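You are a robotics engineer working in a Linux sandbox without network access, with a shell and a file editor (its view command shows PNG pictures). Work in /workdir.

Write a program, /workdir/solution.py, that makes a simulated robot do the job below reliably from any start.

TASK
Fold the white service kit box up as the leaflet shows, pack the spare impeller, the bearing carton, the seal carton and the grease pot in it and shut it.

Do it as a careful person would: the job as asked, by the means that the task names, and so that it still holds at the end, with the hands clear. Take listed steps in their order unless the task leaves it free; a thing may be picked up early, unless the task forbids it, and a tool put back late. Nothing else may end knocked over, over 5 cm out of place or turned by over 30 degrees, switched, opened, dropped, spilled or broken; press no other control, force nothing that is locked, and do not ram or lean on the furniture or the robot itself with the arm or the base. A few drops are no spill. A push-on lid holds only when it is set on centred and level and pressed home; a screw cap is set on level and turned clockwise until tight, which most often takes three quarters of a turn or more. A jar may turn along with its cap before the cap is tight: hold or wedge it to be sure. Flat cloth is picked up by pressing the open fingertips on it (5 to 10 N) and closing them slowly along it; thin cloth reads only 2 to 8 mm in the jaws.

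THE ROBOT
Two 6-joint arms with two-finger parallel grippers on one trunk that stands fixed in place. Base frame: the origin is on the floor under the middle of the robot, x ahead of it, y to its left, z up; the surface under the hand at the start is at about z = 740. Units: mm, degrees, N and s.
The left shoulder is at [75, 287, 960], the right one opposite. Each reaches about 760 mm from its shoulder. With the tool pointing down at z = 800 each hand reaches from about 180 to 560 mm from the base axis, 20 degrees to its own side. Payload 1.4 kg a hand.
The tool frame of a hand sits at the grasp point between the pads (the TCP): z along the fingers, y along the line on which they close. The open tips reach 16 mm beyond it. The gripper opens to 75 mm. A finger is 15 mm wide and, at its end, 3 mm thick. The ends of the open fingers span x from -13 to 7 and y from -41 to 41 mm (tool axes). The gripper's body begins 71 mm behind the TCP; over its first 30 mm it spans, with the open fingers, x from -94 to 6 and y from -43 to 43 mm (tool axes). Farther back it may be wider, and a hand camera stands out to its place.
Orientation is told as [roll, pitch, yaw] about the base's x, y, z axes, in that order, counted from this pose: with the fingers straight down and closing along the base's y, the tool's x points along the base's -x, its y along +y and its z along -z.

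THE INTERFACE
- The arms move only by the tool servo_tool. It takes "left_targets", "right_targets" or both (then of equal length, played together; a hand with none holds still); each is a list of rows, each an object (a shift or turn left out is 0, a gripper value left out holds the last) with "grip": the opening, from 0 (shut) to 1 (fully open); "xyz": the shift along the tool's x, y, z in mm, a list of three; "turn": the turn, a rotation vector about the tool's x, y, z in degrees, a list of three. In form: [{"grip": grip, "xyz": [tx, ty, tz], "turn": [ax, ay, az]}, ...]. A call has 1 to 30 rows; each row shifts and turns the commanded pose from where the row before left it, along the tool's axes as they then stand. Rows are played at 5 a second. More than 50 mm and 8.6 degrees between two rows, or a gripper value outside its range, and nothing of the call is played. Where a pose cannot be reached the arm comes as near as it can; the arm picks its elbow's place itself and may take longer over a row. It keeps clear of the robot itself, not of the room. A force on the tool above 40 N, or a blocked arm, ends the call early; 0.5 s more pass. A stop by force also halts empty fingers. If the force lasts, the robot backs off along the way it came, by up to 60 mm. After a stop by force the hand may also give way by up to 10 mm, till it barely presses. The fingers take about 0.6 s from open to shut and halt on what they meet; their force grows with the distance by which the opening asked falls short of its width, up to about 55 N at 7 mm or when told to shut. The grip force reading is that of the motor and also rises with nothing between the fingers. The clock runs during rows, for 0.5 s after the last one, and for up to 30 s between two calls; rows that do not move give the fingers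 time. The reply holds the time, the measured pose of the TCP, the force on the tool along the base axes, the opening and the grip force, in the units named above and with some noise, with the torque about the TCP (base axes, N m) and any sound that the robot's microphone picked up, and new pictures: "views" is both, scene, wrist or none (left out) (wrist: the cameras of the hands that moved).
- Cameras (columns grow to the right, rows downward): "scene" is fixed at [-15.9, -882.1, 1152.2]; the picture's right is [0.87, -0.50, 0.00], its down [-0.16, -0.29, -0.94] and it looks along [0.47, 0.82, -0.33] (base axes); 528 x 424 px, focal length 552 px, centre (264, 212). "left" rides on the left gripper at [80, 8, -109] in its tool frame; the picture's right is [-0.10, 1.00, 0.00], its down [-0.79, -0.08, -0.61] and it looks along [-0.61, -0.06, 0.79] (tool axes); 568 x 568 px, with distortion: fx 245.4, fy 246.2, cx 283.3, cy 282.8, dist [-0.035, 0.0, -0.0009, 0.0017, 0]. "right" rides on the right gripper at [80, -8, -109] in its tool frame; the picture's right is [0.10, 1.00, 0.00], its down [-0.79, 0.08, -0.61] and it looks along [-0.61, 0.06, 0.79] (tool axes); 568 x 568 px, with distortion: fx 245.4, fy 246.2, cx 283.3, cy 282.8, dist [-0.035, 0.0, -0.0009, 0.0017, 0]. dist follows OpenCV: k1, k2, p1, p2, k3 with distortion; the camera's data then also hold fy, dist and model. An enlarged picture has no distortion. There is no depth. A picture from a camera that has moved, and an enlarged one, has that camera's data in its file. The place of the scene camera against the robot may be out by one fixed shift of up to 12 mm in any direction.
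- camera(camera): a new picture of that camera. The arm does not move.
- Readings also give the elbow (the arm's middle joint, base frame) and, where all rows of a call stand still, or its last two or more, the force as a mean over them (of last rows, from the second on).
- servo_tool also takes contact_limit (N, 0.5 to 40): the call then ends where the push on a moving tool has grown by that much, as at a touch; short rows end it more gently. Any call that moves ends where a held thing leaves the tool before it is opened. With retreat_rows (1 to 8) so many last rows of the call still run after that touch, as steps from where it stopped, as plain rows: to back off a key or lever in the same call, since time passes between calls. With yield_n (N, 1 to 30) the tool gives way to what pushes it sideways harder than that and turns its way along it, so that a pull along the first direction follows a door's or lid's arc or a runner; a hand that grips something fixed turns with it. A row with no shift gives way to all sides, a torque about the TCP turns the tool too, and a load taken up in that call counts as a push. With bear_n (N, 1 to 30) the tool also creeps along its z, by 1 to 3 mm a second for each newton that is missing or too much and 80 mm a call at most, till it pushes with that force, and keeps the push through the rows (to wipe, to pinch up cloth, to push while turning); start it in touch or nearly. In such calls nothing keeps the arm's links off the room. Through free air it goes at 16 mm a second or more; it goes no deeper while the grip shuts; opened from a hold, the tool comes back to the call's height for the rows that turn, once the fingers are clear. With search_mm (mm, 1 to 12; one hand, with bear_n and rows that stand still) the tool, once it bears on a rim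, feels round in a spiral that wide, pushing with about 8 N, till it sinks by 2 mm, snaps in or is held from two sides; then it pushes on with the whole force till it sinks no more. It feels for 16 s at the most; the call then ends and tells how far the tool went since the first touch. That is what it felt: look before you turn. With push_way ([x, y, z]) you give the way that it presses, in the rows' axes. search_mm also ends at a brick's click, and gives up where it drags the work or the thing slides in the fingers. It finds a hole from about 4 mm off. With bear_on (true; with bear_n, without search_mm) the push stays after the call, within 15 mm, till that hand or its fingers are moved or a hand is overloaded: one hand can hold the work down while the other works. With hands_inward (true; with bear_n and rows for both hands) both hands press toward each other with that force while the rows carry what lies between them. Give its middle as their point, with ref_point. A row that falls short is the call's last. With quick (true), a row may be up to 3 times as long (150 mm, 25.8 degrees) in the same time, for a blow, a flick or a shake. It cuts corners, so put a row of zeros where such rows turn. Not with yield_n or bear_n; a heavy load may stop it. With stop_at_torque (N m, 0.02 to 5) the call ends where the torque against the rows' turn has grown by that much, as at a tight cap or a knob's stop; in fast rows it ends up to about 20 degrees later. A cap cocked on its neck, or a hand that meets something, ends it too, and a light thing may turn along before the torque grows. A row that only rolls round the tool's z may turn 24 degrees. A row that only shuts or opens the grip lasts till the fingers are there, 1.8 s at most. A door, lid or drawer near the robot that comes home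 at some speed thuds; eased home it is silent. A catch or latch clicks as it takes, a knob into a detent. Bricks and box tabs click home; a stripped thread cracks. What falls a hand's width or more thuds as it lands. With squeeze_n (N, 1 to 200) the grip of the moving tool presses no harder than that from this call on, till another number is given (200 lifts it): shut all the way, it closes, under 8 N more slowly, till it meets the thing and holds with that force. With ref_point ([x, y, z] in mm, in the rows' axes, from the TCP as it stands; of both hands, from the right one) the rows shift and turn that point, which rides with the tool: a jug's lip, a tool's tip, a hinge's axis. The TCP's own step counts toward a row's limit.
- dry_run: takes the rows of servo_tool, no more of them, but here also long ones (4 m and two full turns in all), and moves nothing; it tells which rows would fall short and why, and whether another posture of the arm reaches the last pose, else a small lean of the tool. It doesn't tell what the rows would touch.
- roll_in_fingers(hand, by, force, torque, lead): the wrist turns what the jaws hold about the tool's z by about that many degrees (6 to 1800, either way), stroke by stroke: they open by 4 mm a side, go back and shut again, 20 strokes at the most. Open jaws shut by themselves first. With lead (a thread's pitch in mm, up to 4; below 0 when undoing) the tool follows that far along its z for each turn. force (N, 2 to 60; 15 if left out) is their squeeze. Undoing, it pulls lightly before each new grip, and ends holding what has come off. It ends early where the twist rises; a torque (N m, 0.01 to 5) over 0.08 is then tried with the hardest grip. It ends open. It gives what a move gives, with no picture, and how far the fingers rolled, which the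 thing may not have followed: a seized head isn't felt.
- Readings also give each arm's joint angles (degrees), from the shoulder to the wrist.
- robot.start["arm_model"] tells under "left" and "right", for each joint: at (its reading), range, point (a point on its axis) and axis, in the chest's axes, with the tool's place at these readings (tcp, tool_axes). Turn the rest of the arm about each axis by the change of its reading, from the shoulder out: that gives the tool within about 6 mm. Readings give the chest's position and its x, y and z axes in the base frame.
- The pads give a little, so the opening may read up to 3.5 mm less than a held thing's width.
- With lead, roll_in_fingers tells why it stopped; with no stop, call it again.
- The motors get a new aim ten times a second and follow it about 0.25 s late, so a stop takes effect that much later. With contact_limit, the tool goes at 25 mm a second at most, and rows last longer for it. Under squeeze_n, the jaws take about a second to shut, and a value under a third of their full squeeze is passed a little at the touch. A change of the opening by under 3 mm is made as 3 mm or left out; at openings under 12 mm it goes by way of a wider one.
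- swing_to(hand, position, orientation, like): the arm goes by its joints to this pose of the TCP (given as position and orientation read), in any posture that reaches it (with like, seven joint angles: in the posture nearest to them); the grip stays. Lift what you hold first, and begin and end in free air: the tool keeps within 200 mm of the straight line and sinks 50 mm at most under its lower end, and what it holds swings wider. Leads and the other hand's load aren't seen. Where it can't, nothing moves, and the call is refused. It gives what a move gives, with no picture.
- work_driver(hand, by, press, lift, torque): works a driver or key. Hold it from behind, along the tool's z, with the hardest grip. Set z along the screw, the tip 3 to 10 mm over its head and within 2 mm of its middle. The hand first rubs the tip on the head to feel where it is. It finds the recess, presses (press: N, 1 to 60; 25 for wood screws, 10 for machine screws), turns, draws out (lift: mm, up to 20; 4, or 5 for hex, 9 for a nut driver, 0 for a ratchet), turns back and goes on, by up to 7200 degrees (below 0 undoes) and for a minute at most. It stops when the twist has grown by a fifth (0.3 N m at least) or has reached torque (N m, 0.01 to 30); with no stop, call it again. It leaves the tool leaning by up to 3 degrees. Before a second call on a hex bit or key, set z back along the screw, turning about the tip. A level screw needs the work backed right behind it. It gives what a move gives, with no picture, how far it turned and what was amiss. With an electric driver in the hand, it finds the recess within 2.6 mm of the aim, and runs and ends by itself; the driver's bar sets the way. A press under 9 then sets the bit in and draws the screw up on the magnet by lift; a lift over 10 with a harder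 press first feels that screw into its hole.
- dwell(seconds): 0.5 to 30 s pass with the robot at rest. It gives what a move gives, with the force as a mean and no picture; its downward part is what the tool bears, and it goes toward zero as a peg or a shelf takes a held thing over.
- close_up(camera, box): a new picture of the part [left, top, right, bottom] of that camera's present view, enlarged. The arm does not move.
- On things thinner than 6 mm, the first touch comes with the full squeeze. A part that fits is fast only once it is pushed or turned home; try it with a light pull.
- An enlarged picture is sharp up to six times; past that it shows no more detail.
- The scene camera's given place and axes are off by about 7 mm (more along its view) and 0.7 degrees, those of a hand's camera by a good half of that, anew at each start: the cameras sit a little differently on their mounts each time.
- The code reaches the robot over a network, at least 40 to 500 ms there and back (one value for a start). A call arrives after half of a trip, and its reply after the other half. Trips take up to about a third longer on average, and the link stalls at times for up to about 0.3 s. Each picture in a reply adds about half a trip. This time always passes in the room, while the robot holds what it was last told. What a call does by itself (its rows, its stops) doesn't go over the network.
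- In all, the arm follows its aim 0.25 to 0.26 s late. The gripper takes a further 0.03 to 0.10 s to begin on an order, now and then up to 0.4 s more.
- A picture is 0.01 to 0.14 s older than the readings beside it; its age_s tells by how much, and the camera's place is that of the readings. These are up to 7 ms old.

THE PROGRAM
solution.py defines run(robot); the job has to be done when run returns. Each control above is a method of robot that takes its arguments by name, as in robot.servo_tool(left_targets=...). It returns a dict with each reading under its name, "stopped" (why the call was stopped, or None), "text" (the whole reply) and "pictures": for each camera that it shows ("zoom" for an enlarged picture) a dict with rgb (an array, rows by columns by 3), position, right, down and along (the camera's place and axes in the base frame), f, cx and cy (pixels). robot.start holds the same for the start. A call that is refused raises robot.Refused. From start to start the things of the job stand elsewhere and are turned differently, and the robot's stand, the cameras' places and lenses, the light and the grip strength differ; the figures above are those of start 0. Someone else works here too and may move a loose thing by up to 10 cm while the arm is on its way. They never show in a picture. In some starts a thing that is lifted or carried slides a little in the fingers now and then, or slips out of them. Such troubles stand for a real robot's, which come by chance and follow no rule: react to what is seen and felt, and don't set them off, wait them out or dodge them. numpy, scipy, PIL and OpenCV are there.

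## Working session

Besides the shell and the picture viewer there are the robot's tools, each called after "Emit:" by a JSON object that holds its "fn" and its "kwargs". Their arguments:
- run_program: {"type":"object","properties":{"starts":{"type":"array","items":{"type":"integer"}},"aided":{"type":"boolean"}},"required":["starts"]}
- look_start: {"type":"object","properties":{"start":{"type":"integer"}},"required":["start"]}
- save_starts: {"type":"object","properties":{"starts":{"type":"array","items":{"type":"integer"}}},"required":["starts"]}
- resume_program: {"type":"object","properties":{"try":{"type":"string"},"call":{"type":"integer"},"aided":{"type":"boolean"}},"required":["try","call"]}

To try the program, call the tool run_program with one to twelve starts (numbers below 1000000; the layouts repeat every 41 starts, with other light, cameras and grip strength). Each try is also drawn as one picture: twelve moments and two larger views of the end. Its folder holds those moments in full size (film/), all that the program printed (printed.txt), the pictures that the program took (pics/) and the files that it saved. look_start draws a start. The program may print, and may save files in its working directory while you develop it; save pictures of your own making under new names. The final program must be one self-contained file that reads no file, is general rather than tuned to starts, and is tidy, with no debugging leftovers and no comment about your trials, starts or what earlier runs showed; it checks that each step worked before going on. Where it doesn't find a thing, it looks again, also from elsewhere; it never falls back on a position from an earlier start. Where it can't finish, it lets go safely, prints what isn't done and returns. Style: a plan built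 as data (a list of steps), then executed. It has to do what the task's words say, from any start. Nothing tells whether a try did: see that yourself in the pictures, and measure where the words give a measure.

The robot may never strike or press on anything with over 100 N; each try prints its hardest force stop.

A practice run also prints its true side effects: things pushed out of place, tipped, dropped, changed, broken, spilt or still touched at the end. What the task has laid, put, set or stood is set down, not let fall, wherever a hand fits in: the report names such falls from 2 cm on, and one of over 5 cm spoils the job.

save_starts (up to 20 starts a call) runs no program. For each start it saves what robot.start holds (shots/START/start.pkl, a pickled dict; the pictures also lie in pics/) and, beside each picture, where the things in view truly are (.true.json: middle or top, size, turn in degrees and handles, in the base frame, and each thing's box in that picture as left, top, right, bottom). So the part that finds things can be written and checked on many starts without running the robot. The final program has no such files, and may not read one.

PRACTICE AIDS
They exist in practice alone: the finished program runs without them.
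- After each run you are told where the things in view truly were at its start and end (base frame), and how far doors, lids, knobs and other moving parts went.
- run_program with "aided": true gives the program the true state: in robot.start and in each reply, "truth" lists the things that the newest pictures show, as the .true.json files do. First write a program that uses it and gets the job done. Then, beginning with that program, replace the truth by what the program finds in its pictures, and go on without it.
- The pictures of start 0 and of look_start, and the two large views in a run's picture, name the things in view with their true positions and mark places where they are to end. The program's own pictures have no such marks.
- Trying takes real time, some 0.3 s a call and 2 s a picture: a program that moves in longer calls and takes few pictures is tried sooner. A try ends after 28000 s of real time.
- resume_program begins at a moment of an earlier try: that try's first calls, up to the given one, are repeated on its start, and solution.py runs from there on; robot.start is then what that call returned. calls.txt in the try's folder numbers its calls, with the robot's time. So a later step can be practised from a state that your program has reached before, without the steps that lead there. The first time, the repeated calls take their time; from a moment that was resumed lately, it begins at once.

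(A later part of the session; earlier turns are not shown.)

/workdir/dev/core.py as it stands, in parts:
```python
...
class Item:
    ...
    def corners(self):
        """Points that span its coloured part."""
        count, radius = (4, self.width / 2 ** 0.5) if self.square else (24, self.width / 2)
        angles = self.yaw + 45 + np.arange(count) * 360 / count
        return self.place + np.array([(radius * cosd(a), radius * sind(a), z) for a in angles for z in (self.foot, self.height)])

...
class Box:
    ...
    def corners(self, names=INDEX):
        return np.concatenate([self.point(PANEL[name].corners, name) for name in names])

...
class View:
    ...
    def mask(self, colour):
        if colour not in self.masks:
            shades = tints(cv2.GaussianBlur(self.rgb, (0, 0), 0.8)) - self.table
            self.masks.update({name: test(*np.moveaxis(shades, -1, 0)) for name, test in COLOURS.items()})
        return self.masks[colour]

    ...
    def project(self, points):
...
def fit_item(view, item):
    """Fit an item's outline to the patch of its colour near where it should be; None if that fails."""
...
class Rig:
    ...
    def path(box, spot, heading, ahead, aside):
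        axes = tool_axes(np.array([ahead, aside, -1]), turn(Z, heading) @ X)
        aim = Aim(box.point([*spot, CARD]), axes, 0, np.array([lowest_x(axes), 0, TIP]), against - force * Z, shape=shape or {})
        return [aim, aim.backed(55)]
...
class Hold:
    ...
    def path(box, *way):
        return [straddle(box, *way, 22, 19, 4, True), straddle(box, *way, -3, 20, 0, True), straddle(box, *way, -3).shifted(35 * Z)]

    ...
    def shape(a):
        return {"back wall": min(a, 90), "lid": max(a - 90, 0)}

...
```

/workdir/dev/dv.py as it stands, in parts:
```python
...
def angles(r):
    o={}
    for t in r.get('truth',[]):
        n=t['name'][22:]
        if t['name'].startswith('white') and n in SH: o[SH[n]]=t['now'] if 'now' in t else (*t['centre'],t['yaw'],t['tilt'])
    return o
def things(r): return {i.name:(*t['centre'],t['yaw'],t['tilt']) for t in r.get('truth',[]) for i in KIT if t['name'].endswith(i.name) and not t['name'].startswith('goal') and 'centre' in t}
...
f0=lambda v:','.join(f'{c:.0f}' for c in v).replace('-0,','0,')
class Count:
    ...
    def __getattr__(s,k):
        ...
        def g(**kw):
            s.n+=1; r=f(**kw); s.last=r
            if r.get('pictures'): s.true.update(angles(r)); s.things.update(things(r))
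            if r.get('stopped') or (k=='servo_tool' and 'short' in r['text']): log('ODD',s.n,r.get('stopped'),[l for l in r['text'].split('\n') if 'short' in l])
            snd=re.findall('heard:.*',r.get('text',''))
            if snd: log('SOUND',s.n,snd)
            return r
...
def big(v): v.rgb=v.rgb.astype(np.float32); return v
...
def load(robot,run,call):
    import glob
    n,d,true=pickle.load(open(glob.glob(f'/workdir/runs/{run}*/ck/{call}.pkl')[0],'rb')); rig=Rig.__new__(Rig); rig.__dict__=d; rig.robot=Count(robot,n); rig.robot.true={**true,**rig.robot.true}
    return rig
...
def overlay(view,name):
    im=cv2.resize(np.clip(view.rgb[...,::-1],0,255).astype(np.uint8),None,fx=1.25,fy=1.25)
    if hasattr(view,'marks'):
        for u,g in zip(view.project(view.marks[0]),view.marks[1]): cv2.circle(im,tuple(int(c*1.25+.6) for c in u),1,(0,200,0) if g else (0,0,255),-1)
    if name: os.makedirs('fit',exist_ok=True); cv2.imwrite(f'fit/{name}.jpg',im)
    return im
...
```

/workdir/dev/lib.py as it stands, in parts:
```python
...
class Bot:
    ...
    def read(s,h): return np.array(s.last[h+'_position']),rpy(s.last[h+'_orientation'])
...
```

```bash
cd /workdir && cat src/p4_folding.py
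```

```text
# --------------------------------------------------------------------------- folding

CREASE_MOMENT = 1.35e-3     # N m for each mm of a crease's length, once it yields
CREASE_YIELD, CREASE_SET = 10.0, 0.56
SETTING_TIME = 5.0          # s for which a fold is held; it then keeps 0.6 of its angle


def rest_after(angle):
    """The angle to which a crease springs back from this one."""
    return CREASE_SET * max(angle - CREASE_YIELD, 0)


def crease_moment(name, rest, angle):
    """The moment that holds a crease at an angle, N m."""
    share = np.clip((angle - rest) / (rest / CREASE_SET + CREASE_YIELD - rest), 0, 1)
    return CREASE_MOMENT * norm(PANEL[name].corners[1] - PANEL[name].corners[0]) * share


def crease_frame(box, name, along):
    """A point on a crease, the ways out to the panel when flat, along the crease and up."""
    panel = PANEL[name]
    out, axis, up = (box.way(way, panel.parent) for way in (panel.out, panel.axis, Z))
    return box.point(panel.hinge, panel.parent) + axis * along, out, axis, up


def edge_spots(name):
    """Places along a crease from which the panel's far edge is straight ahead."""
    panel = PANEL[name]
    offsets = panel.corners - panel.hinge
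    ends = offsets[offsets @ panel.out > panel.width - 0.5] @ panel.axis
    shares = (0.4, 0.6) if name == "inner wall" else (0.2, 0.5, 0.8)
    return [ends.min() + np.ptp(ends) * share for share in shares]


def rolled(out, up, roll, flip, lean):
    """Tool axes that close across a crease, with the hand's top rolled inward and leaned along it."""
    y, z = flip * (out * cosd(roll) + up * sind(roll)), out * sind(roll) - up * cosd(roll)
    return np.c_[cross(y, z), y, z] @ turn(Y, lean)


def lowest_x(axes):
    """The x of the fingertips' end that comes lowest."""
    return 0.5 - 5.5 * np.clip(axes[2, 0] * 10, -1, 1)


def pressing(spots, force, against=np.zeros(3), shape=None):
    """The path and its variants for shut fingers that press the card down at one of these spots."""
    def path(box, spot, heading, ahead, aside):
        axes = tool_axes(np.array([ahead, aside, -1]), turn(Z, heading) @ X)
        aim = Aim(box.point([*spot, CARD]), axes, 0, np.array([lowest_x(axes), 0, TIP]), against - force * Z, shape=shape or {})
        return [aim, aim.backed(55)]
    return path, product(spots, range(0, 360, 45), (-0.2, 0.1, 0.4), (-0.8, -0.4, 0, 0.4, 0.8))


def twist(work, hold):
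    """A margin against the box turning on the table between a push and the hand that holds it."""
    return min(25 * (1 - abs(cross(aim.p - hold[0].p, aim.force)[2]) / (36 * max(-hold[0].force[2], 12))) for aim in work)


class Hold:
    """While it lasts, the helping hand presses the card down, and the working hand is at its first aim."""

    def __init__(self, rig, path, ways, helping, helps):
        self.rig, self.path, self.helping = rig, path, helping
        self.hand, self.way, self.help = rig.choose_pair(path, ways, helping, helps, twist)

    def __enter__(self):
        rig, helper = self.rig, other(self.hand)
        aims = self.path(rig.box, *self.way)
        rig.approach(self.hand, aims[0])
        rig.look(self.hand)
        press, above = self.helping(rig.box, *self.help)[:2]
        rig.travel(helper, above)
        rig.land({helper: press})
        rig.belief.nudged(1.5, 0.4)
        rig.look(self.hand)
        return self

    def __exit__(self, trouble, *_):
        rig, helper = self.rig, other(self.hand)
        if not trouble:
            rig.go(helper, rig.aim[helper].eased(), rig.aim[helper].backed(75), step=20)


def lift_edge(rig, name):
    """Start a fold: one fingertip presses inside the crease, the other squeezes the edge, the hand rolls."""
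    width = PANEL[name].width

    def straddle(box, along, flip, roll, press=0.0, lift=0.0, squeeze=False):
        hinge, out, _, up = crease_frame(box, name, along)
        axes, opening = rolled(out, up, roll, flip, 0), FULL_OPENING - (9 + roll / 6) * squeeze
        force = lift * (up * cosd(roll) - out * sind(roll))
        tip = np.array([lowest_x(axes), -flip * (opening / 2 + np.clip(1.5 + roll / 3, 0, 3)), TIP])
        return Aim(hinge - out * (FULL_OPENING - 7 - width) + up * CARD / 2, axes, opening, tip,
                   force - press * up - 5 * squeeze * out, cross(flip * axes[:, 1] * opening / 1000, force), 26 * squeeze)

    def path(box, *way):
        return [straddle(box, *way, 22, 19, 4, True), straddle(box, *way, -3, 20, 0, True), straddle(box, *way, -3).shifted(35 * Z)]

    def at(*state):
        return straddle(box, *way, *state).shifted(off)

    hand, way = rig.choose(path, product(edge_spots(name), (1, -1)))
    rig.approach(hand, path(rig.box, *way)[-1], rig.sweep(hand, path(rig.box, *way)))
    rig.look(hand)
    box = rig.box
    off = rig.land({hand: straddle(box, *way, -3.5, 20)})[hand]
    rig.go(hand, at(-3.5, 20, -1, True), rest=3, squeeze_n=7)
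    rig.go(hand, at(-3.5, 20, -1, True), rest=3, squeeze_n=10)
    rig.go(hand, at(3, 20, 5, True), swing=1.5, persist=2)
    for a in (9, 15, 22):
        rig.go(hand, at(a, 20, 4.5, True), swing=0.8, persist=2)
    rig.go(hand, at(5, 14, 0, True), at(5, 8), at(5).shifted(8 * Z), at(-3).shifted(40 * Z), rest=1, persist=2)
    rig.go(hand, at(-3).shifted(75 * Z), step=25, squeeze_n=200)


def raise_edge(rig, name, angle, tip=None, thrust=10):
    """Start a fold: the pad of an open finger thrusts against the edge of `tip` and carries it up."""
    tip = tip or name
    width = (PANEL[tip].hinge - PANEL[name].hinge) @ PANEL[name].out + PANEL[tip].width

    def touch(box, along, flip, skew, a, onward=0.0, thrust=0.0, lead=0.0):
        hinge, out, _, up = crease_frame(box, name, along)
        axes = rolled(out, up, 0.2 * a - 5, flip, 0) @ turn(Z, skew)
        pad = np.array([0.5, flip * FULL_OPENING / 2, TIP - min(width * sind(box.angle(name)) + CARD / 2, 10)])
        force = onward * (up * cosd(a) - out * sind(a)) - thrust * min(1, (100 - a) / 85) * (out * cosd(a) + up * sind(a))
        return Aim(hinge + width * (out * cosd(a + lead) + up * sind(a + lead)), axes, FULL_OPENING, pad, force, shape={name: a})

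    def path(box, *way):
        rest = box.angle(name)
        beside = touch(box, *way, rest).shifted(7 * box.way(PANEL[name].out, PANEL[name].parent))
        return [beside.shifted(40 * Z), beside, *[touch(box, *way, a, need, thrust) for a in (rest, 15, angle)]]

    need = crease_moment(name, 0, 90) / width * 1000
    out = rig.box.way(PANEL[name].out)
    with Hold(rig, path, product(edge_spots(tip), (1, -1), (0, -12, 12)), *pressing(behind(name), 2.2 * thrust, 0.35 * thrust * out)) as hold:
        hand, way, box = hold.hand, hold.way, rig.box
        rest, beside = box.angle(name), path(box, *way)[1]
        rig.go(hand, beside.shifted(8 * Z))
        rig.go(hand, replace(beside, force=-1.5 * Z), step=4, rest=1)
        rig.go(hand, touch(box, *way, rest, -1.5, 2), rest=1)
        rig.go(hand, touch(box, *way, rest, -1, thrust))
        low, a, extra = rig.where(hand)[2] - width * sind(rest), rest, 0.0
        for _ in range(25):
            aim = touch(box, *way, a, need + extra, thrust, 300 / width)
            rig.go(hand, aim, step=3)
            before, a = a, np.degrees(np.arcsin(np.clip((rig.where(hand)[2] - low) / width, 0, 1)))
            extra += 0.6 * (a - before < 120 / width)
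            if a > angle or (touch(box, *way, a).p - rig.where(hand)) @ out > 25:
                break
        rig.go(hand, rig.here(hand).shifted(5 * out), path(box, *way)[0].shifted(30 * Z))


def behind(name, backs=(50, 90, 130)):
    """Places on a panel's parent that lie behind its crease."""
    panel, parent = PANEL[name], PANEL[PANEL[name].parent]
    spots = [panel.hinge - panel.out * back + panel.axis * along for back in backs for along in range(-60, 61, 30)]
    return [tuple(spot[:2]) for spot in spots if (spot @ parent.normals.T < (parent.corners * parent.normals).sum(1) - 14).all()]


def pushing(box, name, along, roll, flip, lean, need, depth, opening=0):
    """A finger whose back touches a panel's outside near its edge; `need` N at the edge turn the panel."""
    panel = PANEL[name]
    out, radial, onward = box.way(panel.out), box.way(panel.out, name), box.way(Z, name)
    angle = (atand(radial[2], radial @ out) + 45) % 360 - 45
    edge = box.point(panel.hinge + panel.axis * along + panel.out * panel.width - Z * CARD / 2, name)
    axes = rolled(out, Z, roll, flip, lean)
    if angle < 90 + roll:       # the edge lies against the finger's back, where only friction carries it up
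        p = edge + (out * sind(roll) - Z * cosd(roll)) * depth + flip * axes[:, 1] * (3 + depth / 6)
        slope = min(90 - angle, 9 - roll)
        force = (Z * sind(slope) - out * cosd(slope)) * need / sind(angle + slope)
    else:
        p = edge - radial * depth * 0.8 - onward * (1 + 3.5 * cosd(angle - 90 - roll))
        force = onward * need * panel.width / (panel.width - depth * 0.8)
    return Aim(p, axes, opening, np.array([lowest_x(axes), -flip * opening / 2, TIP]), force)


def fold_over(rig, name, angle):
    """Push a lifted panel over to an angle while the other hand holds its parent down."""
    width = PANEL[name].width

    def path(box, along, flip, lean, first, last):
        rest, out = box.angle(name), box.way(PANEL[name].out)

        def at(a):
            roll, depth = np.interp(a, (30, 90), (first, last)), np.interp(a, (60, 90), (min(width * sind(rest), 12), 12))
            need = 1100 * crease_moment(name, rest, a + 4) / width
            return replace(pushing(box.folded({name: a}), name, along, roll, flip, lean, need, depth), shape={name: a})
        beside = at(rest).eased().shifted(8 * out)
        pushes = [at(a) for a in np.linspace(rest, angle, 13)]
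        back = [at(a).eased() for a in np.linspace(angle, 0.55 * angle, 4)[1:]]
        return [beside.shifted(30 * Z), beside, *pushes, *back, back[-1].shifted(4 * out + 35 * Z)]

    ways = product(edge_spots(name), (1, -1), (-25, 0, 25, 45), np.array([-30, -20]) + max(rig.box.angle(name), 10), (0, 20))
    with Hold(rig, path, ways, *pressing(behind(name, (50, 90)), 20)) as hold:
        hand, aims = hold.hand, path(rig.box, *hold.way)
        rig.go(hand, aims[0], aims[1].shifted(8 * Z), step=15)
        rig.go(hand, replace(aims[1], force=-1.5 * Z), replace(aims[2], force=aims[2].force - Z), step=4, rest=1)
        for k in range(3, 15, 2):
            rig.go(hand, *aims[k:k + 2], step=4)
        rig.wait(SETTING_TIME)
        rig.go(hand, *aims[-4:], step=15)


def twist_ear(rig, name, last=154):
    """Pinch an ear from above and turn it round its crease while the other hand holds the base."""
    ear, side = PANEL[name], PANEL[name].parent

    def path(box, flip, upright, lean, ahead):
        rest = box.angle(name)

        def at(a, opening=CARD, upright=upright):
            shape = {side: upright, name: a}
            bent = box.folded(shape)
            out, top = bent.way(ear.out, name), bent.way(PANEL[side].out, name)
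            pinch = bent.point(ear.hinge + ear.out * (32 if flip < 0 else 36) + PANEL[side].out * 2, name)
            axes = tool_axes(-top * cosd(lean) + out * sind(lean), flip * out)
            torque = bent.way(ear.axis, name) * crease_moment(name, rest, a) * (opening == CARD)
            return Aim(pinch, axes, opening, torque=torque, bite=9 * (opening == CARD), shape=shape, touching=(name, side))
        first, final = replace(at(rest + ahead, 60), p=at(rest, 60, box.angle(side)).p, shape={}), at(90, 30, 87)
        return [first.backed(40), first, *[at(a) for a in np.linspace(rest + ahead, last, 6)],
                at(90, upright=87).eased(), final, final.backed(40)]

    ways = product((1, -1), (78, 85), (-20, 0, 20), (0, 15))
    with Hold(rig, path, ways, *pressing(product((-40, 0, 40), (-120, -50, 50, 120)), 12)) as hold:
        hand, aims = hold.hand, path(rig.box, *hold.way)
        rig.go(hand, *aims[:2])
        rig.go(hand, aims[2], rest=3, squeeze_n=30)
        rig.go(hand, *aims[3:-3], swing=7, rest=1)
        rig.wait(SETTING_TIME)
        rig.go(hand, *aims[-3:], swing=8, step=15, squeeze_n=200)


def raise_back(rig, angle=75):
    """Fold the back wall: one hand keeps it flat, the other pinches a side and tips the tray up."""
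    def tipped(a):
        return {"back wall": a, "lying": "back wall"}

    def path(box, u, flip, lean):
        def at(a, opening=CARD, lift=0.0):
            bent = box.folded(tipped(a))
            axes = tool_axes(bent.way([0, sind(lean), -cosd(lean)]), bent.way(flip * Y))
            return Aim(bent.point([u, -15, 35]), axes, opening, force=lift * bent.way(Z), bite=9 * (opening == CARD),
                       shape=tipped(a), touching=("left side", "right side"))
        lifting = [at(a, lift=2.5) for a in np.linspace(0, angle, 7)[1:]]
        return [at(0, 30).backed(45), at(0, 30), at(0), *lifting, *[at(a) for a in np.linspace(angle, 0, 5)[1:]], at(0, 30), at(0, 30).backed(45)]

    ways = product((-96.5, 96.5), (1, -1), (15, 30, 45, 55))
    with Hold(rig, path, ways, *pressing([(u, v) for u in (-15, 15) for v in (112, 122)], 14, shape=tipped(angle))) as hold:
        hand, aims = hold.hand, path(rig.box, *hold.way)
        rig.go(hand, *aims[:2])
        rig.go(hand, aims[2], rest=3, squeeze_n=30)
        for aim in aims[3:9]:
            rig.go(hand, aim, swing=5)
        rig.wait(SETTING_TIME)
        rig.go(hand, *aims[9:11], swing=5)
        rig.go(other(hand), rig.aim[other(hand)].eased(), rig.aim[other(hand)].eased().shifted(70 * Z), step=20)
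        rig.go(hand, *aims[11:], swing=5, squeeze_n=200)


def swing_lid(rig, last=165):
    """Put the shut fingers behind the lifted lid and push it up and over, so that both its creases set."""
    def shape(a):
        return {"back wall": min(a, 90), "lid": max(a - 90, 0)}

    def path(box, along, flip, first, lean):
        rest = box.angle("back wall") + box.angle("lid")

        def at(a, off=0.0, force=1.5, deep=1):
            bent = box.folded(shape(a))
            roll, under = np.interp(a, (20, 100, 160), (first, -25, -10)), np.interp(a, (20, 60, 150), (15, 20, 80))
            gap = max(under * sind(roll + 90 - a), 0) + 4 + off
            axes = rolled(box.way(Y), Z, roll, flip, lean)
            return Aim(bent.point([along, 343 - under * deep, -gap], "flap"), axes, 0, force=bent.way(force * Z, "flap"),
                       shape=shape(a), touching=("flap",))
        back = [replace(at(a, force=0), shape={}, touching=("flap", "lid")) for a in np.linspace(last, 80, 4)[1:]]
        return [at(rest, 12, 0, -1.5), at(rest, 12, 0), *map(at, np.r_[np.linspace(rest, 125, 7), np.linspace(125, last, 4)[1:]]), *back, back[-1].backed(40)]

    ways = product((-45, 0, 45), (1, -1), (-55, -40), (-30, 0, 30))
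    with Hold(rig, path, ways, *pressing(product((-45, 0, 45), (-40, -25)), 14, shape=shape(125))) as hold:
        hand, aims = hold.hand, path(rig.box, *hold.way)
        rig.go(hand, *aims[:9], step=15)
    for name, angle in shape(125).items():
        rig.belief.expect(name, angle, 10)
    rig.park(other(hand))
    rig.go(hand, *aims[9:-4], step=15)
    rig.wait(SETTING_TIME)
    rig.go(hand, *aims[-4:], step=20)


def change_to(box, goal):
    return np.r_[goal[:2] - box.place[:2], wrapped(goal[2] - box.place[2])]


def carry(rig, goal):
    """Pinch a standing wall and slide the box to a new place."""
    change = change_to(rig.box, goal)

    def path(box, u, v, flip, lean):
        thick = CARD if abs(u) > 90 else 10
        axes = rolled(box.way(X if thick == CARD else Y), Z, 0, flip, lean)
        first = Aim(box.point([u, v, 36]), axes, thick, bite=9, touching=tuple(INDEX))
        aims = []
        for share in np.linspace(0, 1, 5):
            moved = Box(box.place + change * share, box.angles)
            aims.append(replace(first, p=moved.point([u, v, 36]), axes=moved.axes @ box.axes.T @ axes, shape={"place": tuple(moved.place)}))
        before, after = (replace(aim, opening=30, bite=0) for aim in (aims[0], aims[-1]))
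        return [before.backed(40), before, *aims, after, after.backed(40)]

    walls = {"left side": (-96.5, -30), "right side": (96.5, -30), "inner wall": (0, -83.2)}
    spots = [spot for name, spot in walls.items() if rig.box.angle(name) > 80]
    hand, way = rig.choose(path, [(*spot, flip, lean) for spot, flip, lean in product(spots, (1, -1), (-30, 0, 30))])
    aims = path(rig.box, *way)
    rig.approach(hand, aims[0], rig.sweep(hand, aims))
    rig.look(hand)
    aims = path(rig.box, *way)
    rig.go(hand, *aims[:2])
    rig.go(hand, aims[2], rest=3, squeeze_n=30)
    rig.go(hand, *aims[3:-2], step=12, rest=2)
    rig.belief.x[PLACE] += change
    rig.go(hand, *aims[-2:], squeeze_n=200)


def twist_panel(rig, name, pinches, carried, last):
    """Pinch a panel of the lid and turn it round its crease while the other hand holds the base.

    `pinches` are places on the flat blank; `carried` are the angles by which the lid may give way meanwhile."""
    panel, moving = PANEL[name], (name, "back wall", "lid")

    def path(box, pinch, flip, lean, ahead, given):
        rest = np.array([box.angle(crease) for crease in moving])

        def at(angles, opening=CARD):
            shape = dict(zip(moving, angles))
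            bent, inward = box.folded(shape), turn(Z, lean) @ -Y
            axes = tool_axes(bent.way(inward, name), bent.way(flip * cross(inward, Z), name))
            torque = bent.way(panel.axis, name) * crease_moment(name, rest[0], angles[0]) * (opening == CARD)
            return Aim(bent.point([*pinch, CARD / 2], name), axes, opening, torque=torque, bite=9 * (opening == CARD),
                       shape=shape, touching=(name,))
        first, final = rest + [ahead, 0, 0], np.array([last, *(rest[1:] + given * np.array([0.6, 0.4]))])
        start = replace(at(first, 40), p=at(rest).p, shape={})
        loose = max(0.6 * last, first[0]), *(rest[1:] + final[1:]) / 2
        return [start.backed(35), start, *map(at, np.linspace(first, final, 7)), at(loose).eased(), at(loose, 22), at(loose, 22).backed(30)]

    ways = product(pinches, (1, -1), (-45, -30, -15, 0, 15, 30, 45), (0, 20), carried)
    with Hold(rig, path, ways, *pressing(product((-55, 0, 55), (-45, -10)), 12)) as hold:
        hand, aims = hold.hand, path(rig.box, *hold.way)
        rig.go(hand, *aims[:2])
        rig.go(hand, aims[2], rest=3, squeeze_n=40)
        for aim in aims[3:-3]:
            rig.go(hand, aim, swing=7, persist=2)
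        rig.wait(SETTING_TIME)
        rig.go(hand, *aims[-3:], swing=8, step=15, squeeze_n=200, persist=2)


def twist_wing(rig, name):
    twist_panel(rig, name, [(123 * np.sign(PANEL[name].hinge[0]), 274)], (-20, 0, 20), 152)


def twist_flap(rig):
    """The flap is left well short of square: it then presses on the front wall and keeps the lid shut."""
    twist_panel(rig, "flap", [(-40, 329), (40, 329)], (0, -20), 100)


def shut_lid(rig):
    """One hand stands the back wall up and lowers the lid; the other holds the front wall as a shoehorn for the flap."""
    def horn(box, u, flip, lean):
        def at(roll, gap, outward=0, down=0):
            return Aim(box.point([u, -78, 54]), rolled(box.way(-Y), Z, -roll, flip, lean), gap,
                       np.array([0.5, -flip * gap / 2, TIP - 11]), box.way([0, -outward, -down]), touching=tuple(INDEX))
        return [at(45, 27, 0, 4), at(45, 27).shifted(45 * Z), at(35, 30, 0, 1), at(25, 35), at(14, 40), at(14, 40).backed(50)]

    def path(box, along, flip, lean, last):
        back, lid = box.angle("back wall"), box.angle("lid")

        def at(upright, over, reach, push, drag=0.0, off=0.0):
            a, shape = upright + over, {"back wall": upright, "lid": over}
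            bent, axes = box.folded(shape), rolled(box.way(Y), Z, np.interp(a, (45, 110, 180), (-60, -45, last)), flip, lean)
            spot = [along, 137.5 + reach, -off - np.interp(a, (45, 90, 160), (8, 4, 0))]
            return Aim(bent.point(spot, "lid"), axes, 0, force=bent.way([0, drag * push, push], "lid"), shape=shape, touching=("lid",))
        reach, low = np.interp(back + lid, (45, 85), (140, 15)), max(back, 42)
        sliding = [at(back + (low - back) * share, lid + 10 * share, reach + (15 - reach) * share, 0.5 + share) for share in (0, 0.33, 0.67, 1)]
        rising = [at(a, lid + 14, 18, np.interp(a, (42, 90), (1, 3.5))) for a in np.linspace(low, 90, 4)[1:]]
        climbing = [at(90, *state, 0.6) for state in ((57, 35, 3.5), (61, 65, 2.5), (63, 95, 2), (64, 115, 2))]
        closing = [at(90, over, 110, push, 0.2) for over, push in ((63, 4), (66, 7), (72, 8), (78, 8), (82, 9))]
        return [at(back, lid, reach, 0, off=15).backed(35), at(back, lid, reach, 0, off=15), *sliding, *rising, *climbing, *closing,
                at(90, 90, 110, 8, 0.2), at(90, 90, 110, 14, 0.2)]

    with Hold(rig, path, product((-30, 0, 30), (1, -1), (-30, 0, 30), (-30, -15)), horn, product((-25, 0, 25), (1, -1), (-20, 0, 20))) as hold:
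        hand, helper, aims = hold.hand, other(hold.hand), path(rig.box, *hold.way)
        horns = horn(rig.box, *hold.help)
        for aim in aims[:14]:
            rig.go(hand, aim, step=8)
        for aim in horns[2:5]:
            rig.go(helper, aim, swing=3)
        for aim in aims[14:-2]:
            rig.go(hand, aim, step=4, rest=1)
        rig.go(helper, horns[5])
    for aim in aims[-2:]:
        rig.go(hand, aim, step=4, rest=2)
    rig.wait(SETTING_TIME)
    for force in (8, 4, 0):
        rig.go(hand, replace(aims[-1], force=-force * Z), rest=1)
    rig.go(hand, aims[-1].eased().shifted(15 * Z), step=5)
    rig.go(hand, aims[-1].eased().shifted(120 * Z + 60 * rig.box.way(Y)), step=20)


def roll_front(rig, opening=58):
    """Push the front wall up and the inner wall over it, then squeeze the two until the tabs click."""
    names = "front wall", "wall top", "inner wall"

    def straddle(box, along, flip, lean, v, z, gap, roll=0, inner=False, **load):
        """The fingertip outside the wall, or the inner one, is at v and z."""
        axes = rolled(box.way(-Y), Z, roll, flip, lean)
        return Aim(box.point([-along, v, z]), axes, gap, np.array([lowest_x(axes), (0.5 - inner) * flip * gap, TIP]),
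                   shape=dict(zip(names, (90, 90, np.interp(z, (14, 52), (90, 10))))), **load)

    def path(box, roll, *way):
        rest, out = [box.angle(name) for name in names], box.way(-Y)

        def push(angles, need):
            shape = dict(zip(names, angles))
            tilt = np.interp(sum(angles), (40, 120), (-10, roll))
            return replace(pushing(box.folded(shape), "inner wall", way[0], tilt, *way[1:], need, 14, opening), shape=shape)
        beside = push(rest, 0).shifted(10 * out)
        rising = [push((a, rest[1] + 4, rest[2] + 3), 2.5) for a in np.linspace(rest[0] + 10, 90, 5)]
        over = [push((88, a, 10), 4) for a in np.linspace(15, 60, 4)]
        down = [straddle(box, *way, -48, z, 56, inner=True, force=pull * out - 7 * Z) for z, pull in ((59, 2), (49, 1.5), (43, 0))]
        shut = [straddle(box, *way, -88, 7, 10, tilt, force=-5 * Z, bite=10, touching=names) for tilt in (5, -6, 10)]
        return [beside.shifted(40 * Z), beside, *rising, *over, *down, *shut]

    ways = product((0, 10), (-15, 15), (1, -1), (-20, 0, 20))
    with Hold(rig, path, ways, *pressing([(u, v) for u in (-20, 0, 20) for v in (30, 50)], 18)) as hold:
        hand, box, way, aims = hold.hand, rig.box, hold.way[1:], path(rig.box, *hold.way)
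        rig.go(hand, *aims[:2])
        for aim in aims[2:-3]:
            rig.go(hand, aim, step=6, persist=3)
        rig.heard = ""
        for down in (3, 10, 16):
            rig.go(hand, straddle(box, *way, -87.5, 6, 31, 5, force=-down * Z), step=5, rest=1, squeeze_n=10, persist=3)
            if rig.where(hand)[2] < TABLE + 11:
                break
        for aim, squeeze in zip(aims[-3:], (45, 45, 8)):
            rig.go(hand, aim, rest=3, squeeze_n=squeeze, persist=3)
        free, top = straddle(box, *way, -95, 10, 24), straddle(box, *way, -83.5, 54, 0)
        rig.go(hand, free, free.backed(58), top.shifted(12 * Z), step=20, squeeze_n=200)
        rig.go(hand, top, replace(top, force=-18 * Z), step=4, rest=2)
        rig.go(hand, top, top.backed(40), step=15)


def drag(rig, goal, force=12):
    """Slide the blank over the table, pressing it down with both hands."""
    start, change = rig.box.place, 1.1 * change_to(rig.box, goal)
    spots = [list(product((-50, 0, 50), vs)) for vs in ((-120, -50), (160, 220))]
    count = int(max(norm(change[:2]) / 20, abs(change[2]) / 5)) + 1

    def path(box, spot, heading, ahead, aside, count=1):
        axes = tool_axes(np.array([ahead, aside, -1]), turn(Z, heading) @ X)
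        points = [Box(start + change * share, box.angles).point([*spot, CARD]) for share in np.linspace(0, 1, count + 1)]
        pull = unit(points[1] - points[0]) * 0.42 * force
        aims = [Aim(p, axes, 0, np.array([lowest_x(axes), 0, TIP]), pull - force * Z) for p in points]
        return [aims[0].eased().shifted(40 * Z), *aims, aims[-1].eased().shifted(40 * Z)]

    ways = [list(product(part, range(0, 360, 90), (-0.2, 0.1, 0.4, 0.7), (-0.4, 0, 0.4))) for part in spots]
    hand, *chosen = rig.choose_pair(path, ways[0], path, ways[1], lambda *_: 99)
    paths = {h: path(rig.box, *way, count) for h, way in zip((hand, other(hand)), chosen)}
    rig.approach(hand, paths[hand][0])
    rig.travel(other(hand), paths[other(hand)][0])
    rig.look(hand)
    rig.move({h: [aims[1].eased(), replace(aims[1], force=-force * Z), *aims[1:-1]] for h, aims in paths.items()}, step=8, rest=2)
    spots = [rig.where(h) for h in paths]
    rig.move({h: [rig.here(h), rig.here(h).shifted(60 * Z)] for h in paths}, step=20)
    before = [aims[1].p for aims in paths.values()]
    turned = atand(*(spots[1] - spots[0])[1::-1]) - atand(*(before[1] - before[0])[1::-1])
    middle = np.mean(spots, 0) + turn(Z, turned) @ (rig.box.origin - np.mean(before, 0))
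    rig.belief.x[PLACE] = *middle[:2], start[2] + wrapped(turned)
    rig.belief.nudged(0.15 * norm(change[:2]), 0.15 * abs(change[2]))
```

```bash
cd /workdir && cat src/p5_packing.py
```

```text
# --------------------------------------------------------------------------- keeping track of things

def survey(rig):
    """Find the blank, the bench and the items, and learn the errors of the arms and cameras."""
    views = list(rig.first.values())
    find_blank(rig, views)
    rig.bench = find_bench(views, rig.box)
    for hand in HANDS:
        s, middle, fingers_seen = side_of(hand), rig.box.point([0, 30, 0]), False
        out = unit((middle - shoulder(hand)) * [1, 1, 0])
        near = middle - out * max((middle - shoulder(hand)) @ out - 400, 30) + 110 * Z
        aims = [Aim(np.array([350, -380.0 * s, 950]), turn(Z, -5 * s) @ DOWN @ turn(Y, -25), FULL_OPENING)]
        for heading, pitch, roll, back in ((0, 10, 0, 40), (-60, 25, 20, -10), (60, 25, -25, 20), (0, 40, 0, 30), (80, 15, 25, -20)):
            axes = turn(cross(out, Z), pitch) @ turn(out, roll * s) @ tool_axes(-Z, turn(Z, heading * s) @ -out)
            aims.append(Aim(near - out * back, axes, FULL_OPENING))
        for aim in aims:
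            if min(rig.margins(hand, aim, rig.box).values()) > 3:
                rig.approach(hand, aim)
                fingers_seen = fingers_seen or rig.belief.see_fingers(rig.view(hand, (170, 130, 400, 360)))
                views.append(rig.view(hand))
                rig.belief.see_box(views[-1])
        rig.park(hand)
    views += look_round(rig)
    for view in views:
        view.eye, view.axes = rig.belief.camera(*view.source, rig.belief.x)
    rig.bench = find_bench(views, rig.box)
    spot_items(rig, views)


def find_blank(rig, views):
    """Try the flat blank either way round; if neither fits, look from the watch posts too."""
    for _ in range(2):
        fits = []
        for yaw in (0, 180):
            belief = deepcopy(rig.belief)
            belief.x[PLACE] = find_box(views, Box((420, 0, yaw), 0 * rig.box.angles), np.arange(yaw - 90, yaw + 90, 6))
            belief.nudged(15, 3)
            fits.append((sum(belief.see_box(copy(view)) or 0 for view in views) / len(views), belief))
        share, belief = max(fits, key=lambda fit: fit[0])
        rig.belief.x[PLACE] = belief.x[PLACE]
        if share > 0.55:
            rig.belief = belief
            for view in views:
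                view.eye, view.axes = belief.camera(*view.source, belief.x)
            return
        rig.bench = find_bench(views, rig.box)
        views = look_round(rig)
    raise Trouble("the blank was not found")


def look_round(rig):
    """Whole pictures from both watch posts and from the fixed camera."""
    for hand in sorted(HANDS, key=lambda hand: -rig.aim[hand].p[2]):
        rig.park(hand)
    return [rig.view(camera) for camera in (*HANDS, "scene")]


def inspect(rig, likely):
    """Measure the box from both watch posts; `likely` gives the creases that may have moved and their likely angles."""
    before = rig.box
    for name, angle in likely.items():
        rig.belief.expect(name, angle, 20)
    rig.belief.nudged(5, 2)
    for hand in sorted(HANDS, key=lambda hand: -rig.aim[hand].p[2]):
        rig.park(hand)
    fits = []
    for reach in (0, 60, 220):
        belief = deepcopy(rig.belief)
        if reach:
            yaws = belief.x[PLACE][2] + np.arange(-1, 1.01, 20 / reach) * reach / 4
            belief.x[PLACE] = find_box(look_round(rig), belief.box, yaws, reach)
        corners = np.r_[belief.box.corners(), before.folded({"place": belief.box.place}).corners()]
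        views = [rig.close_view(hand, corners, 20) for hand in HANDS]
        fits.append(fit_box(belief, views, before, list(likely)))
        if fits[-1][0] > 0.7:
            break
    share, belief = max(fits, key=lambda fit: fit[0])
    if share < 0.5:
        raise Trouble("the box can't be made out")
    rig.belief = belief


def fit_box(belief, views, before, unsure):
    """Find the box's place by its sure parts, then the unsure creases; returns the share of rim found and the belief."""
    if unsure:
        rough = deepcopy(belief)
        for view in views:
            rough.see_box(view, unsure)
        box = rough.box
        box = find_shape(views, [box, box.folded({name: before.angle(name) for name in unsure})], unsure)
        belief.x[PLACE] = box.place
        for name in unsure:
            belief.expect(name, box.angle(name), 2)
    return np.mean([belief.see_box(view) or 0 for view in views]), belief


def spot_items(rig, views):
    """Note the items that these views show somewhere new."""
    for item in rig.items:
        place = find_item(views, item, rig.bench)
        if place is not None and (item.place is None or norm(place - item.place) > 30):
            item.place = place + Z * CARD * (rig.box.distances(place[None] + CARD * Z).min() < 2)


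def search(rig, item):
    """Look for an item from one place after another."""
    item.place = None
    views = look_round(rig)
    posts = [(hand, x, y, heading) for x, y, heading in ((350, 380, 5), (400, 130, -30), (300, 450, 40)) for hand in HANDS]
    for hand, x, y, heading in posts:
        spot_items(rig, views)
        if item.place is not None:
            return
        s = side_of(hand)
        with suppress(Trouble):
            rig.approach(hand, Aim(np.array([x, -s * y, 960.0]), turn(Z, -s * heading) @ DOWN @ turn(Y, -20), FULL_OPENING))
            views.append(rig.view(hand))
    raise Trouble(f"the {item.name} was not found")


# --------------------------------------------------------------------------- handling the items

SLOTS = list(product((-44, 44), (-32, 30)))     # where the items go: clear of the wings and the flap


def gripping(item, place, heading, pitch, opening, **rest):
    """The fingertips stand on either side of an item, level with its underside."""
    axes = turn(Z, heading) @ DOWN @ turn(Y, -pitch)
    return Aim(place, axes, opening, np.array([lowest_x(axes), 0, TIP]), item=item, **rest)


def taking(item):
    def path(box, heading, pitch):
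        low = gripping(item, item.place, heading, pitch, FULL_OPENING)
        return [low.backed(55).shifted(-12 * low.axes[:, 0]), low.shifted(28 * Z), low]
    return path


def setting(item):
    def path(box, spot, heading, pitch):
        low = gripping(item, np.array(spot), heading, pitch, item.width, bite=12)
        loose = replace(low, opening=min(item.width + 14, FULL_OPENING), bite=0)
        height = 40 + 40 * (spot[2] > TABLE + 1)
        return [low.shifted(height * Z), low, loose, loose.shifted(height * Z)]
    return path


def sight_item(rig, hand, item):
    """Measure an item's place in a close picture; returns by how much it was off."""
    seen = fit_item(rig.close_view(hand, item.corners(), 45), item)
    if seen is None:
        return None
    shift, turned = seen.place - item.place, item.square * ((seen.yaw - item.yaw + 45) % 90 - 45)
    item.place, item.yaw = seen.place, item.yaw + turned
    return norm(shift) + abs(turned) / 2


def plan_shift(rig, item, spots, headings, pitches):
    """The hand, and its ways to take an item and to set it down; a carton is best taken square on."""
    options = []
    for skews in ((0,), (-12, 12), (-24, 24)) if item.square else ((-30, 0, 30),):
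        grips = [item.yaw + quarter + skew for quarter in range(0, 360, 90) for skew in skews]
        for hand, pitch in product(HANDS, pitches):
            takes = rig.rank(taking(item), product(grips, [pitch]), [hand])
            sets = takes and rig.rank(setting(item), product(spots, headings, [pitch]), [hand])
            if sets:
                score = soft_min([takes[0][0], sets[0][0], 14]) - abs(pitch) / 15 - item.square * skews[-1] / 3
                options.append((score, hand, takes[0][2], sets[0][2]))
    if not options:
        raise OutOfReach(f"the {item.name} can't be reached")
    return max(options, key=lambda option: option[0])[1:]


def shift_item(rig, item, spots, headings, pitches):
    """Take an item and set it down at one of these spots."""
    for _ in range(7):
        if item.place is None:
            search(rig, item)
        hand, (heading, pitch), (spot, *way) = plan_shift(rig, item, spots, headings, pitches)
        rig.approach(hand, taking(item)(rig.box, heading, pitch)[0])
        yaw, off = item.yaw, sight_item(rig, hand, item)
        if off is None:
            item.place = None
        elif off < 9:
            break
    else:
        raise Trouble(f"the {item.name} can't be made out")
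    _, over, low = taking(item)(rig.box, heading + item.yaw - yaw, pitch)
    rig.go(hand, over, step=15, rest=1)
    rig.go(hand, low.shifted(4 * Z), replace(low, force=-1.5 * Z), step=6, rest=1)
    if rig.where(hand)[2] > low.p[2] + 8:
        raise Trouble(f"a finger landed on the {item.name}")
    rig.held[hand] = held = replace(low, opening=item.width, bite=12)
    rig.go(hand, held, rest=5, squeeze_n=20)
    rig.go(hand, held.shifted(40 * Z), step=10, rest=1)
    if abs(rig.opening(hand) - item.width) > 8:
        raise Trouble(f"the {item.name} is not in the fingers")
    box, spot = rig.box, np.array(spot)
    rig.approach(hand, setting(item)(box, spot, *way)[0])
    if spot[2] > TABLE + 1:
        rig.look(hand)
        spot = rig.box.point(box.local(spot))
    set_down(rig, hand, spot, *way)


def set_down(rig, hand, spot, heading, pitch):
    """Lower the held item until it bears on what is under it, then let go."""
    item = rig.held[hand].item
    above, low, loose, clear = setting(item)(rig.box, spot, heading, pitch)
    rig.go(hand, above, low.shifted(12 * Z), step=10, rest=1)
    rig.go(hand, replace(low, force=-3 * Z), step=4, rest=2)
    rig.go(hand, loose, rest=3, squeeze_n=200)
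    del rig.held[hand]
    item.place, item.yaw = low.p, heading
    rig.go(hand, clear, step=12, rest=1)
    if sight_item(rig, hand, item) is None:
        item.place = None


def set_aside(rig, item, places):
    """Put an item on a bare spot that the box, at any of these places, leaves free."""
    spots = rig.bench.spots
    others = [thing.distances(spots) - 75 for thing in rig.items if thing is not item and thing.place is not None]
    free = np.min([Box(place, rig.box.angles).distances(spots).min(0) - 115 for place in places] + others, 0) > 0
    spots = spots[free & (abs(spots[:, 1]) > 380) & (spots[:, 1] * item.place[1] > 0)]
    spots = spots[np.argsort(norm(abs(spots[:, :2]) - [380, 450]))[:4]]
    shift_item(rig, item, list(map(tuple, spots)), range(-90, 91, 30), (-18, 0, 15, 30, 45))


def packed(rig, item):
    return item.place is not None and min(abs(rig.box.local(item.place)[:2] - slot).max() for slot in SLOTS) < 13


def pack(rig, item):
    """Put an item in a free corner of the tray, after first fetching it nearer if need be."""
    if item.place is None:
        search(rig, item)
    box = rig.box
    spots = [box.point([*slot, CARD]) for slot in SLOTS]
    spots = [tuple(spot) for spot in spots
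             if all(thing is item or thing.place is None or thing.distances(spot) > item.width / 2 + 3 for thing in rig.items)]
    own_row = [spot for spot in spots if (spot[1] - box.origin[1]) * item.place[1] > 0]
    for choice in (own_row, spots):
        with suppress(OutOfReach):
            return shift_item(rig, item, choice, box.place[2] + np.arange(0, 360, 90 if item.square else 30), (0, 15))
    set_aside(rig, item, [box.place])
```

```bash
cd /workdir && dev/ls 074_start10 | awk '/^SEEN 99/{p=1} p{print} /^SEEN 177/{exit}' | cut -c1-135
```

```text
SEEN 99 t229 s0.89 @360,38,-178 d7,-1,0
  pair ('left', ((0.0), -1, 12), (((33.4), (59.9)), 315, 0.1, 0))
107 l@-154,-1,7 e0,-1,-2 F0,0,-0 w75/0
108 l@-153,-1,-1 e1,-1,-2 F0,2,-6 w75/0
109 l@-150,-2,-1 e-3,-2,-3 F5,-2,-1 w75/0
110 l@-150,-3,0 e-2,-3,-1 F11,1,-1 w75/0
111 l@-149,-3,9 e-2,-3,2 F9,1,3 w75/0 LS=11
112 l@-146,-6,14 e-1,-6,-1 F14,1,3 w75/1 box358,38,741,-177,0 LS=16
113 l@-145,-7,16 e-1,-7,-4 F12,1,1 w75/0 LS=18
114 l@-144,-7,18 e-1,-7,-4 F14,0,2 w75/0 LS=20
115 l@-144,-8,19 e-1,-8,-4 F13,1,2 w75/0 LS=22
116 l@-141,-8,25 e1,-8,-0 F11,0,1 w75/0 LS=29
117 l@-137,-8,31 e2,-8,1 F12,1,-0 w75/0 LS=37
118 l@-130,-8,39 e4,-8,3 F10,1,-2 w75/0 LS=48
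119 l@-159,3,72 e-5,3,1 F-3,1,-0 w75/0 LS=20
SEEN 124 t286 s0.90 LS=0/18 @357,39,-176 d7,0,-1
  pair ('left', ((0.0), -1, 12), (((33.4), (59.9)), 315, 0.1, 0))
132 l@-154,0,8 e1,0,-3 F0,0,-0 w75/0
133 l@-152,-1,0 e2,-1,-2 F-3,2,-6 w75/0
134 l@-150,-2,0 e-3,-2,-2 F5,-2,-1 w75/0
135 l@-145,-3,2 e2,-3,-1 F12,-2,-2 w75/0
136 l@-135,-3,17 e13,-3,10 F7,0,-1 w75/0 LS=42
137 l@-115,-2,27 e28,-2,4 F7,0,-2 w75/0 LS=69
138 l@-158,2,72 e-3,2,-0 F-4,2,0 w75/0 LS=37
SEEN 143 t337 s0.89 LS=20/35 @357,39,-176 d8,-1,-0
STEP 143 fold the far side up
  pair ('left', ((-49.7), 1, -25, (0.1), 0), (((-6.5), (59.9)), 180, -0.2, 0.4))
151 l@-154,-51,9 e4,-1,-5 F0,-1,0 w0/38
152 l@-144,-54,-1 e5,-4,-6 F5,-2,1 w0/38
153 l@-119,-55,17 e22,-5,-5 F6,0,-0 w0/38 LS=72
154 l@-109,-55,25 e18,-6,-9 F6,-1,2 w0/38 LS=80
155 l@-108,-56,27 e2,-6,-13 F8,1,4 w0/37 box356,39,742,-176,0 LS=83 LBE=-9
156 l@-88,-61,28 e5,-11,-15 F10,1,3 w0/37 box346,36,742,-172,0 LS=88 LBE=-17 RBE=1
157 l@-87,-62,28 e-9,-12,-11 F9,1,2 w0/37 LS=89 LBE=-19
158 l@-86,-62,28 e-21,-13,-1 F7,2,-3 w0/37
160 l@-119,-46,76 e-3,4,2 F0,0,1 w0/38 LS=49 LBE=-5
SEEN 165 t393 s0.85 LS=37/46 @345,35,-171 d8,-1,0
  pair ('left', ((0, -120), 90, 0.1, -0.4), ((50, 160), 270, -0.2, 0.4))
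SEEN 177 t428 s0.82 LS=49/38 @350,39,-173 d8,0,-1
```

```bash
cd /workdir && dev/lg 074_start19 | awk '/^SEEN 73/{p=1} p{print} /^SEEN 116/{exit}' | cut -c1-170; python3 - <<'E'
import sys; sys.path.insert(0,'dev')
import re
s=open('dev/dv.py').read()
s=s.replace("            if r.get('pictures'): s.true.update(angles(r)); s.things.update(things(r))\n","            s.true.update(angles(r)); s.things.update(things(r))\n")
open('dev/dv.py','w').write(s)
E
cat dev/off2.py; ls runs/074_start0/obs | head -30 | tr '\n' ' '
```

```text
SEEN 73 t158 s0.86 @376,41,-177 d0,-4,-1
  pair ('left', ((0.0), -1, 12), (((33.4), (59.9)), 315, 0.1, 0))
77 land r@35,60,12 e2,0,-1 r0,0,1 F0,0,-1 w0/44
78 land r@35,61,2 e2,1,-1 r1,0,1 F-2,0,-3 w0/44
79 land r@36,59,2 e0,-2,0 r0,0,1 F-2,1,-24 w0/44
81 raise_edg l@-154,0,10 e1,0,0 r-1,0,0 F1,1,-1 w75/0
82 raise_edg l@-151,-2,-1 e4,-2,-2 r-1,0,0 F0,0,-6 w75/0
83 raise_edg l@-147,-4,-1 e0,-4,-3 r-1,0,1 F5,-1,-0 w75/0
84 raise_edg l@-150,-4,-0 e-2,-4,-2 r-1,1,1 F9,1,0 w75/0
85 raise_edg l@-148,-5,12 e-1,-5,5 r-1,0,1 F8,0,2 w75/0 box376,42,743,-177,3 LS=5
86 raise_edg l@-145,-10,19 e0,-10,0 r-1,-1,1 F13,1,2 w75/1 box373,43,744,-175,4 LS=8
87 raise_edg l@-141,-16,21 e0,-16,-5 r-2,-1,1 F13,1,2 w75/0 box370,44,745,-174,4
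88 raise_edg l@-141,-17,22 e0,-17,-6 r-2,-1,1 F13,1,1 w75/0
89 raise_edg l@-140,-17,23 e0,-17,-5 r-2,-1,1 F13,1,0 w75/1 LS=9
90 raise_edg l@-140,-17,23 e-1,-17,-6 r-3,-1,1 F13,3,2 w75/0
91 raise_edg l@-140,-17,23 e-1,-17,-6 r-3,-2,1 F12,2,2 w75/0
92 raise_edg l@-140,-18,23 e-1,-18,-6 r-3,-1,1 F11,2,2 w75/0
93 raise_edg l@-140,-18,23 e-1,-18,-6 r-3,-1,1 F11,2,1 w75/1 box368,44,745,-173,5
94 raise_edg l@-140,-18,23 e-1,-18,-6 r-3,-1,1 F12,2,2 w75/0
ODD 95 None ['left hand out of reach, approached as far as the arm can: row 1 (row 1: the arm would meet the other arm; short by 5.0 mm and 0.0 degrees)']
95 raise_edg l@-95,-22,23 e0,0,0 r0,0,0 F11,2,2 w75/0
SAYS 95 lift the far side: a move fell short
ODD 96 None ['left hand out of reach, approached as far as the arm can: row 1 (row 1: the arm would meet the other arm; short by 10.0 mm and 1.0 degrees)', 'right hand ou
96 let_go l@-95,-22,21 e0,0,0 r0,0,0 F13,1,1 w75/0 r@38,63,-0 e0,0,0 r0,0,0 F-3,0,-22 w0/44
ODD 97 None ['left hand out of reach, approached as far as the arm can: row 1 (row 1: the arm would meet the other arm; short by 12.0 mm and 1.0 degrees)']
97 let_go l@-94,-23,18 e0,0,0 r0,0,0 F13,2,0 w75/0 box367,44,744,-173,3
98 let_go r@36,60,-0 e-3,-2,-0 r-1,1,-0 F-3,1,-26 w14/0 box364,43,744,-172,4 LS=5
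99 let_go r@66,75,14 e24,13,-45 r1,-7,-1 F0,0,1 w14/0 box294,13,737,-165,7 LS=0
SOUND 104 ['heard: thud, thud']
SEEN 116 t217 s0.06 LS=0/24 @116,416,-2 d260,-380,-176 tilt165
from off import *
def mk(edge=187,leaf=(720,0,0),place=(400,0,180),cls=OffRig):
    rig=mk.base.get(cls) or mk.base.setdefault(cls,cls(FakeRobot)); rig=copy(rig); rig.belief=Belief(); rig.items=deepcopy(KIT)
    rig.bench=Bench(edge,np.array(leaf,float)); rig.belief.x[PLACE]=place; return rig
mk.base={}
def walk(rig):
    for st in make_plan(rig):
        yield st
        for k,v in st.likely.items(): rig.belief.expect(k,v,1)
def pr(rig,st,place):
    r=copy(rig); r.belief=deepcopy(rig.belief); r.belief.x[PLACE]=place
    try: st.action(r,*st.arguments)
    except Done as d: return d.args[0]
def br(r):
    if r is None: return 'X'.ljust(8)
    k=min(r[3],key=r[3].get); return f'{r[1][0]}{r[3][k]:.0f}{k[:4]}'.ljust(8)
class Dg(OffRig):
    def one(s,path,ways,hands):
        out=[]
        for hand in hands:
            best=None
            for w in ways:
                aims=path(s.box,*w); least={}
                for i,a in enumerate(aims):
                    for k,v in s.margins(hand,a,s.box.folded(a.shape)).items():
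                        if v<least.get(k,(99,))[0]: least[k]=(round(v),i)
                sc=soft_min(v[0] for v in least.values())
                if best is None or sc>best[0]: best=(round(sc),hand[0],w,{k:v for k,v in least.items() if v[0]<10})
            out.append(best)
        return out
    def choose(s,path,ways,hands=HANDS): raise Done(s.one(path,list(ways),hands))
    def choose_pair(s,path,ways,helping,helps,m): raise Done(s.one(path,list(ways),HANDS)+['H']+s.one(helping,list(helps)[::3],HANDS))
def dg(place,angles,f,*a,**k):
    rig=mk(place=place,cls=Dg,**k)
    for n,v in angles.items(): rig.belief.expect(n,v,1)
    try: f(rig,*a)
    except Done as d: print(place,str(d.args[0]).replace('np.float64',''))
def pb(place,angles,f,*a,**k):
    rig=mk(place=place,**k)
    for n,v in angles.items(): rig.belief.expect(n,v,1)
    try: f(rig,*a)
    except Done as d: return d.args[0]
if __name__=='__main__':
    rig=mk(); part=int(sys.argv[1])
    for i,st in enumerate(walk(rig)):
        if st.stance is None or i%2!=part: continue
        t0=time.time(); print(i,st.name[:24].ljust(24),*[br(pr(rig,st,np.add(st.stance,(dx,0,0)))) for dx in (-40,-20,0,20,40,75)],st.stance[0],f'{(time.time()-t0)/6:.0f}s',flush=True)
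0076.pkl 0125.pkl 0174.pkl 0219.pkl item0036.pkl item0042.pkl item0048.pkl item0050.pkl item0056.pkl item0062.pkl item0068.pkl item0081.pkl item0087.pkl item0093.pkl item0099.pkl item0105.pkl item0111.pkl item0117.pkl item0130.pkl item0136.pkl item0142.pkl item0148.pkl item0154.pkl item0160.pkl item0166.pkl item0179.pkl item0185.pkl item0191.pkl item0197.pkl item0203.pkl 
```

```bash
cd /workdir && cat > dev/vi.py <<'E'
"""offline check of fit_item on saved close views: vi.py GLOB [show]"""
from dv import *
import glob
ims=[]
for f in sorted(glob.glob('/workdir/runs/'+sys.argv[1])):
    v,item,t=pickle.load(open(f,'rb')); big(v); r=fit_item(v,item)
    s=f.split('/')[3][4:]+' '+f[-8:-4]+' '+item.name[:4]+(' none' if r is None else f' d{f0(r.place[:2]-t[:2])}' if t else ' ?')
    if r is None or len(sys.argv)>3: print(s)
    if r is None or len(sys.argv)>3:
        im=overlay(v,None); m=cv2.resize(v.mask(item.colour).astype(np.uint8),im.shape[1::-1]); c,_=cv2.findContours(m,cv2.RETR_LIST,cv2.CHAIN_APPROX_NONE); cv2.drawContours(im,c,-1,(0,255,255),1)
        m=cv2.resize(v.arms.astype(np.uint8),im.shape[1::-1]); c,_=cv2.findContours(m,cv2.RETR_LIST,cv2.CHAIN_APPROX_NONE); cv2.drawContours(im,c,-1,(255,0,255),1)
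        for u in v.project((r or item).corners()): cv2.circle(im,tuple(int(c*1.25) for c in u),2,(0,0,255),-1)
        ims.append(cv2.resize(im,(330,330)))
if len(sys.argv)>2 and ims:
    ims=eval('ims['+sys.argv[2]+']'); ims+=[ims[0]*0]*(-len(ims)%3)
    cv2.imwrite('/workdir/view/a.png',np.vstack([np.hstack(ims[i:i+3]) for i in range(0,len(ims),3)]))
E
cd dev && python3 vi.py '074_start0/obs/item00[345]*' :3 1 | head
```

```text
start0 0036 impe none
start0 0042 impe none
start0 0048 impe d-5,3
start0 0050 impe none
start0 0056 impe none
```

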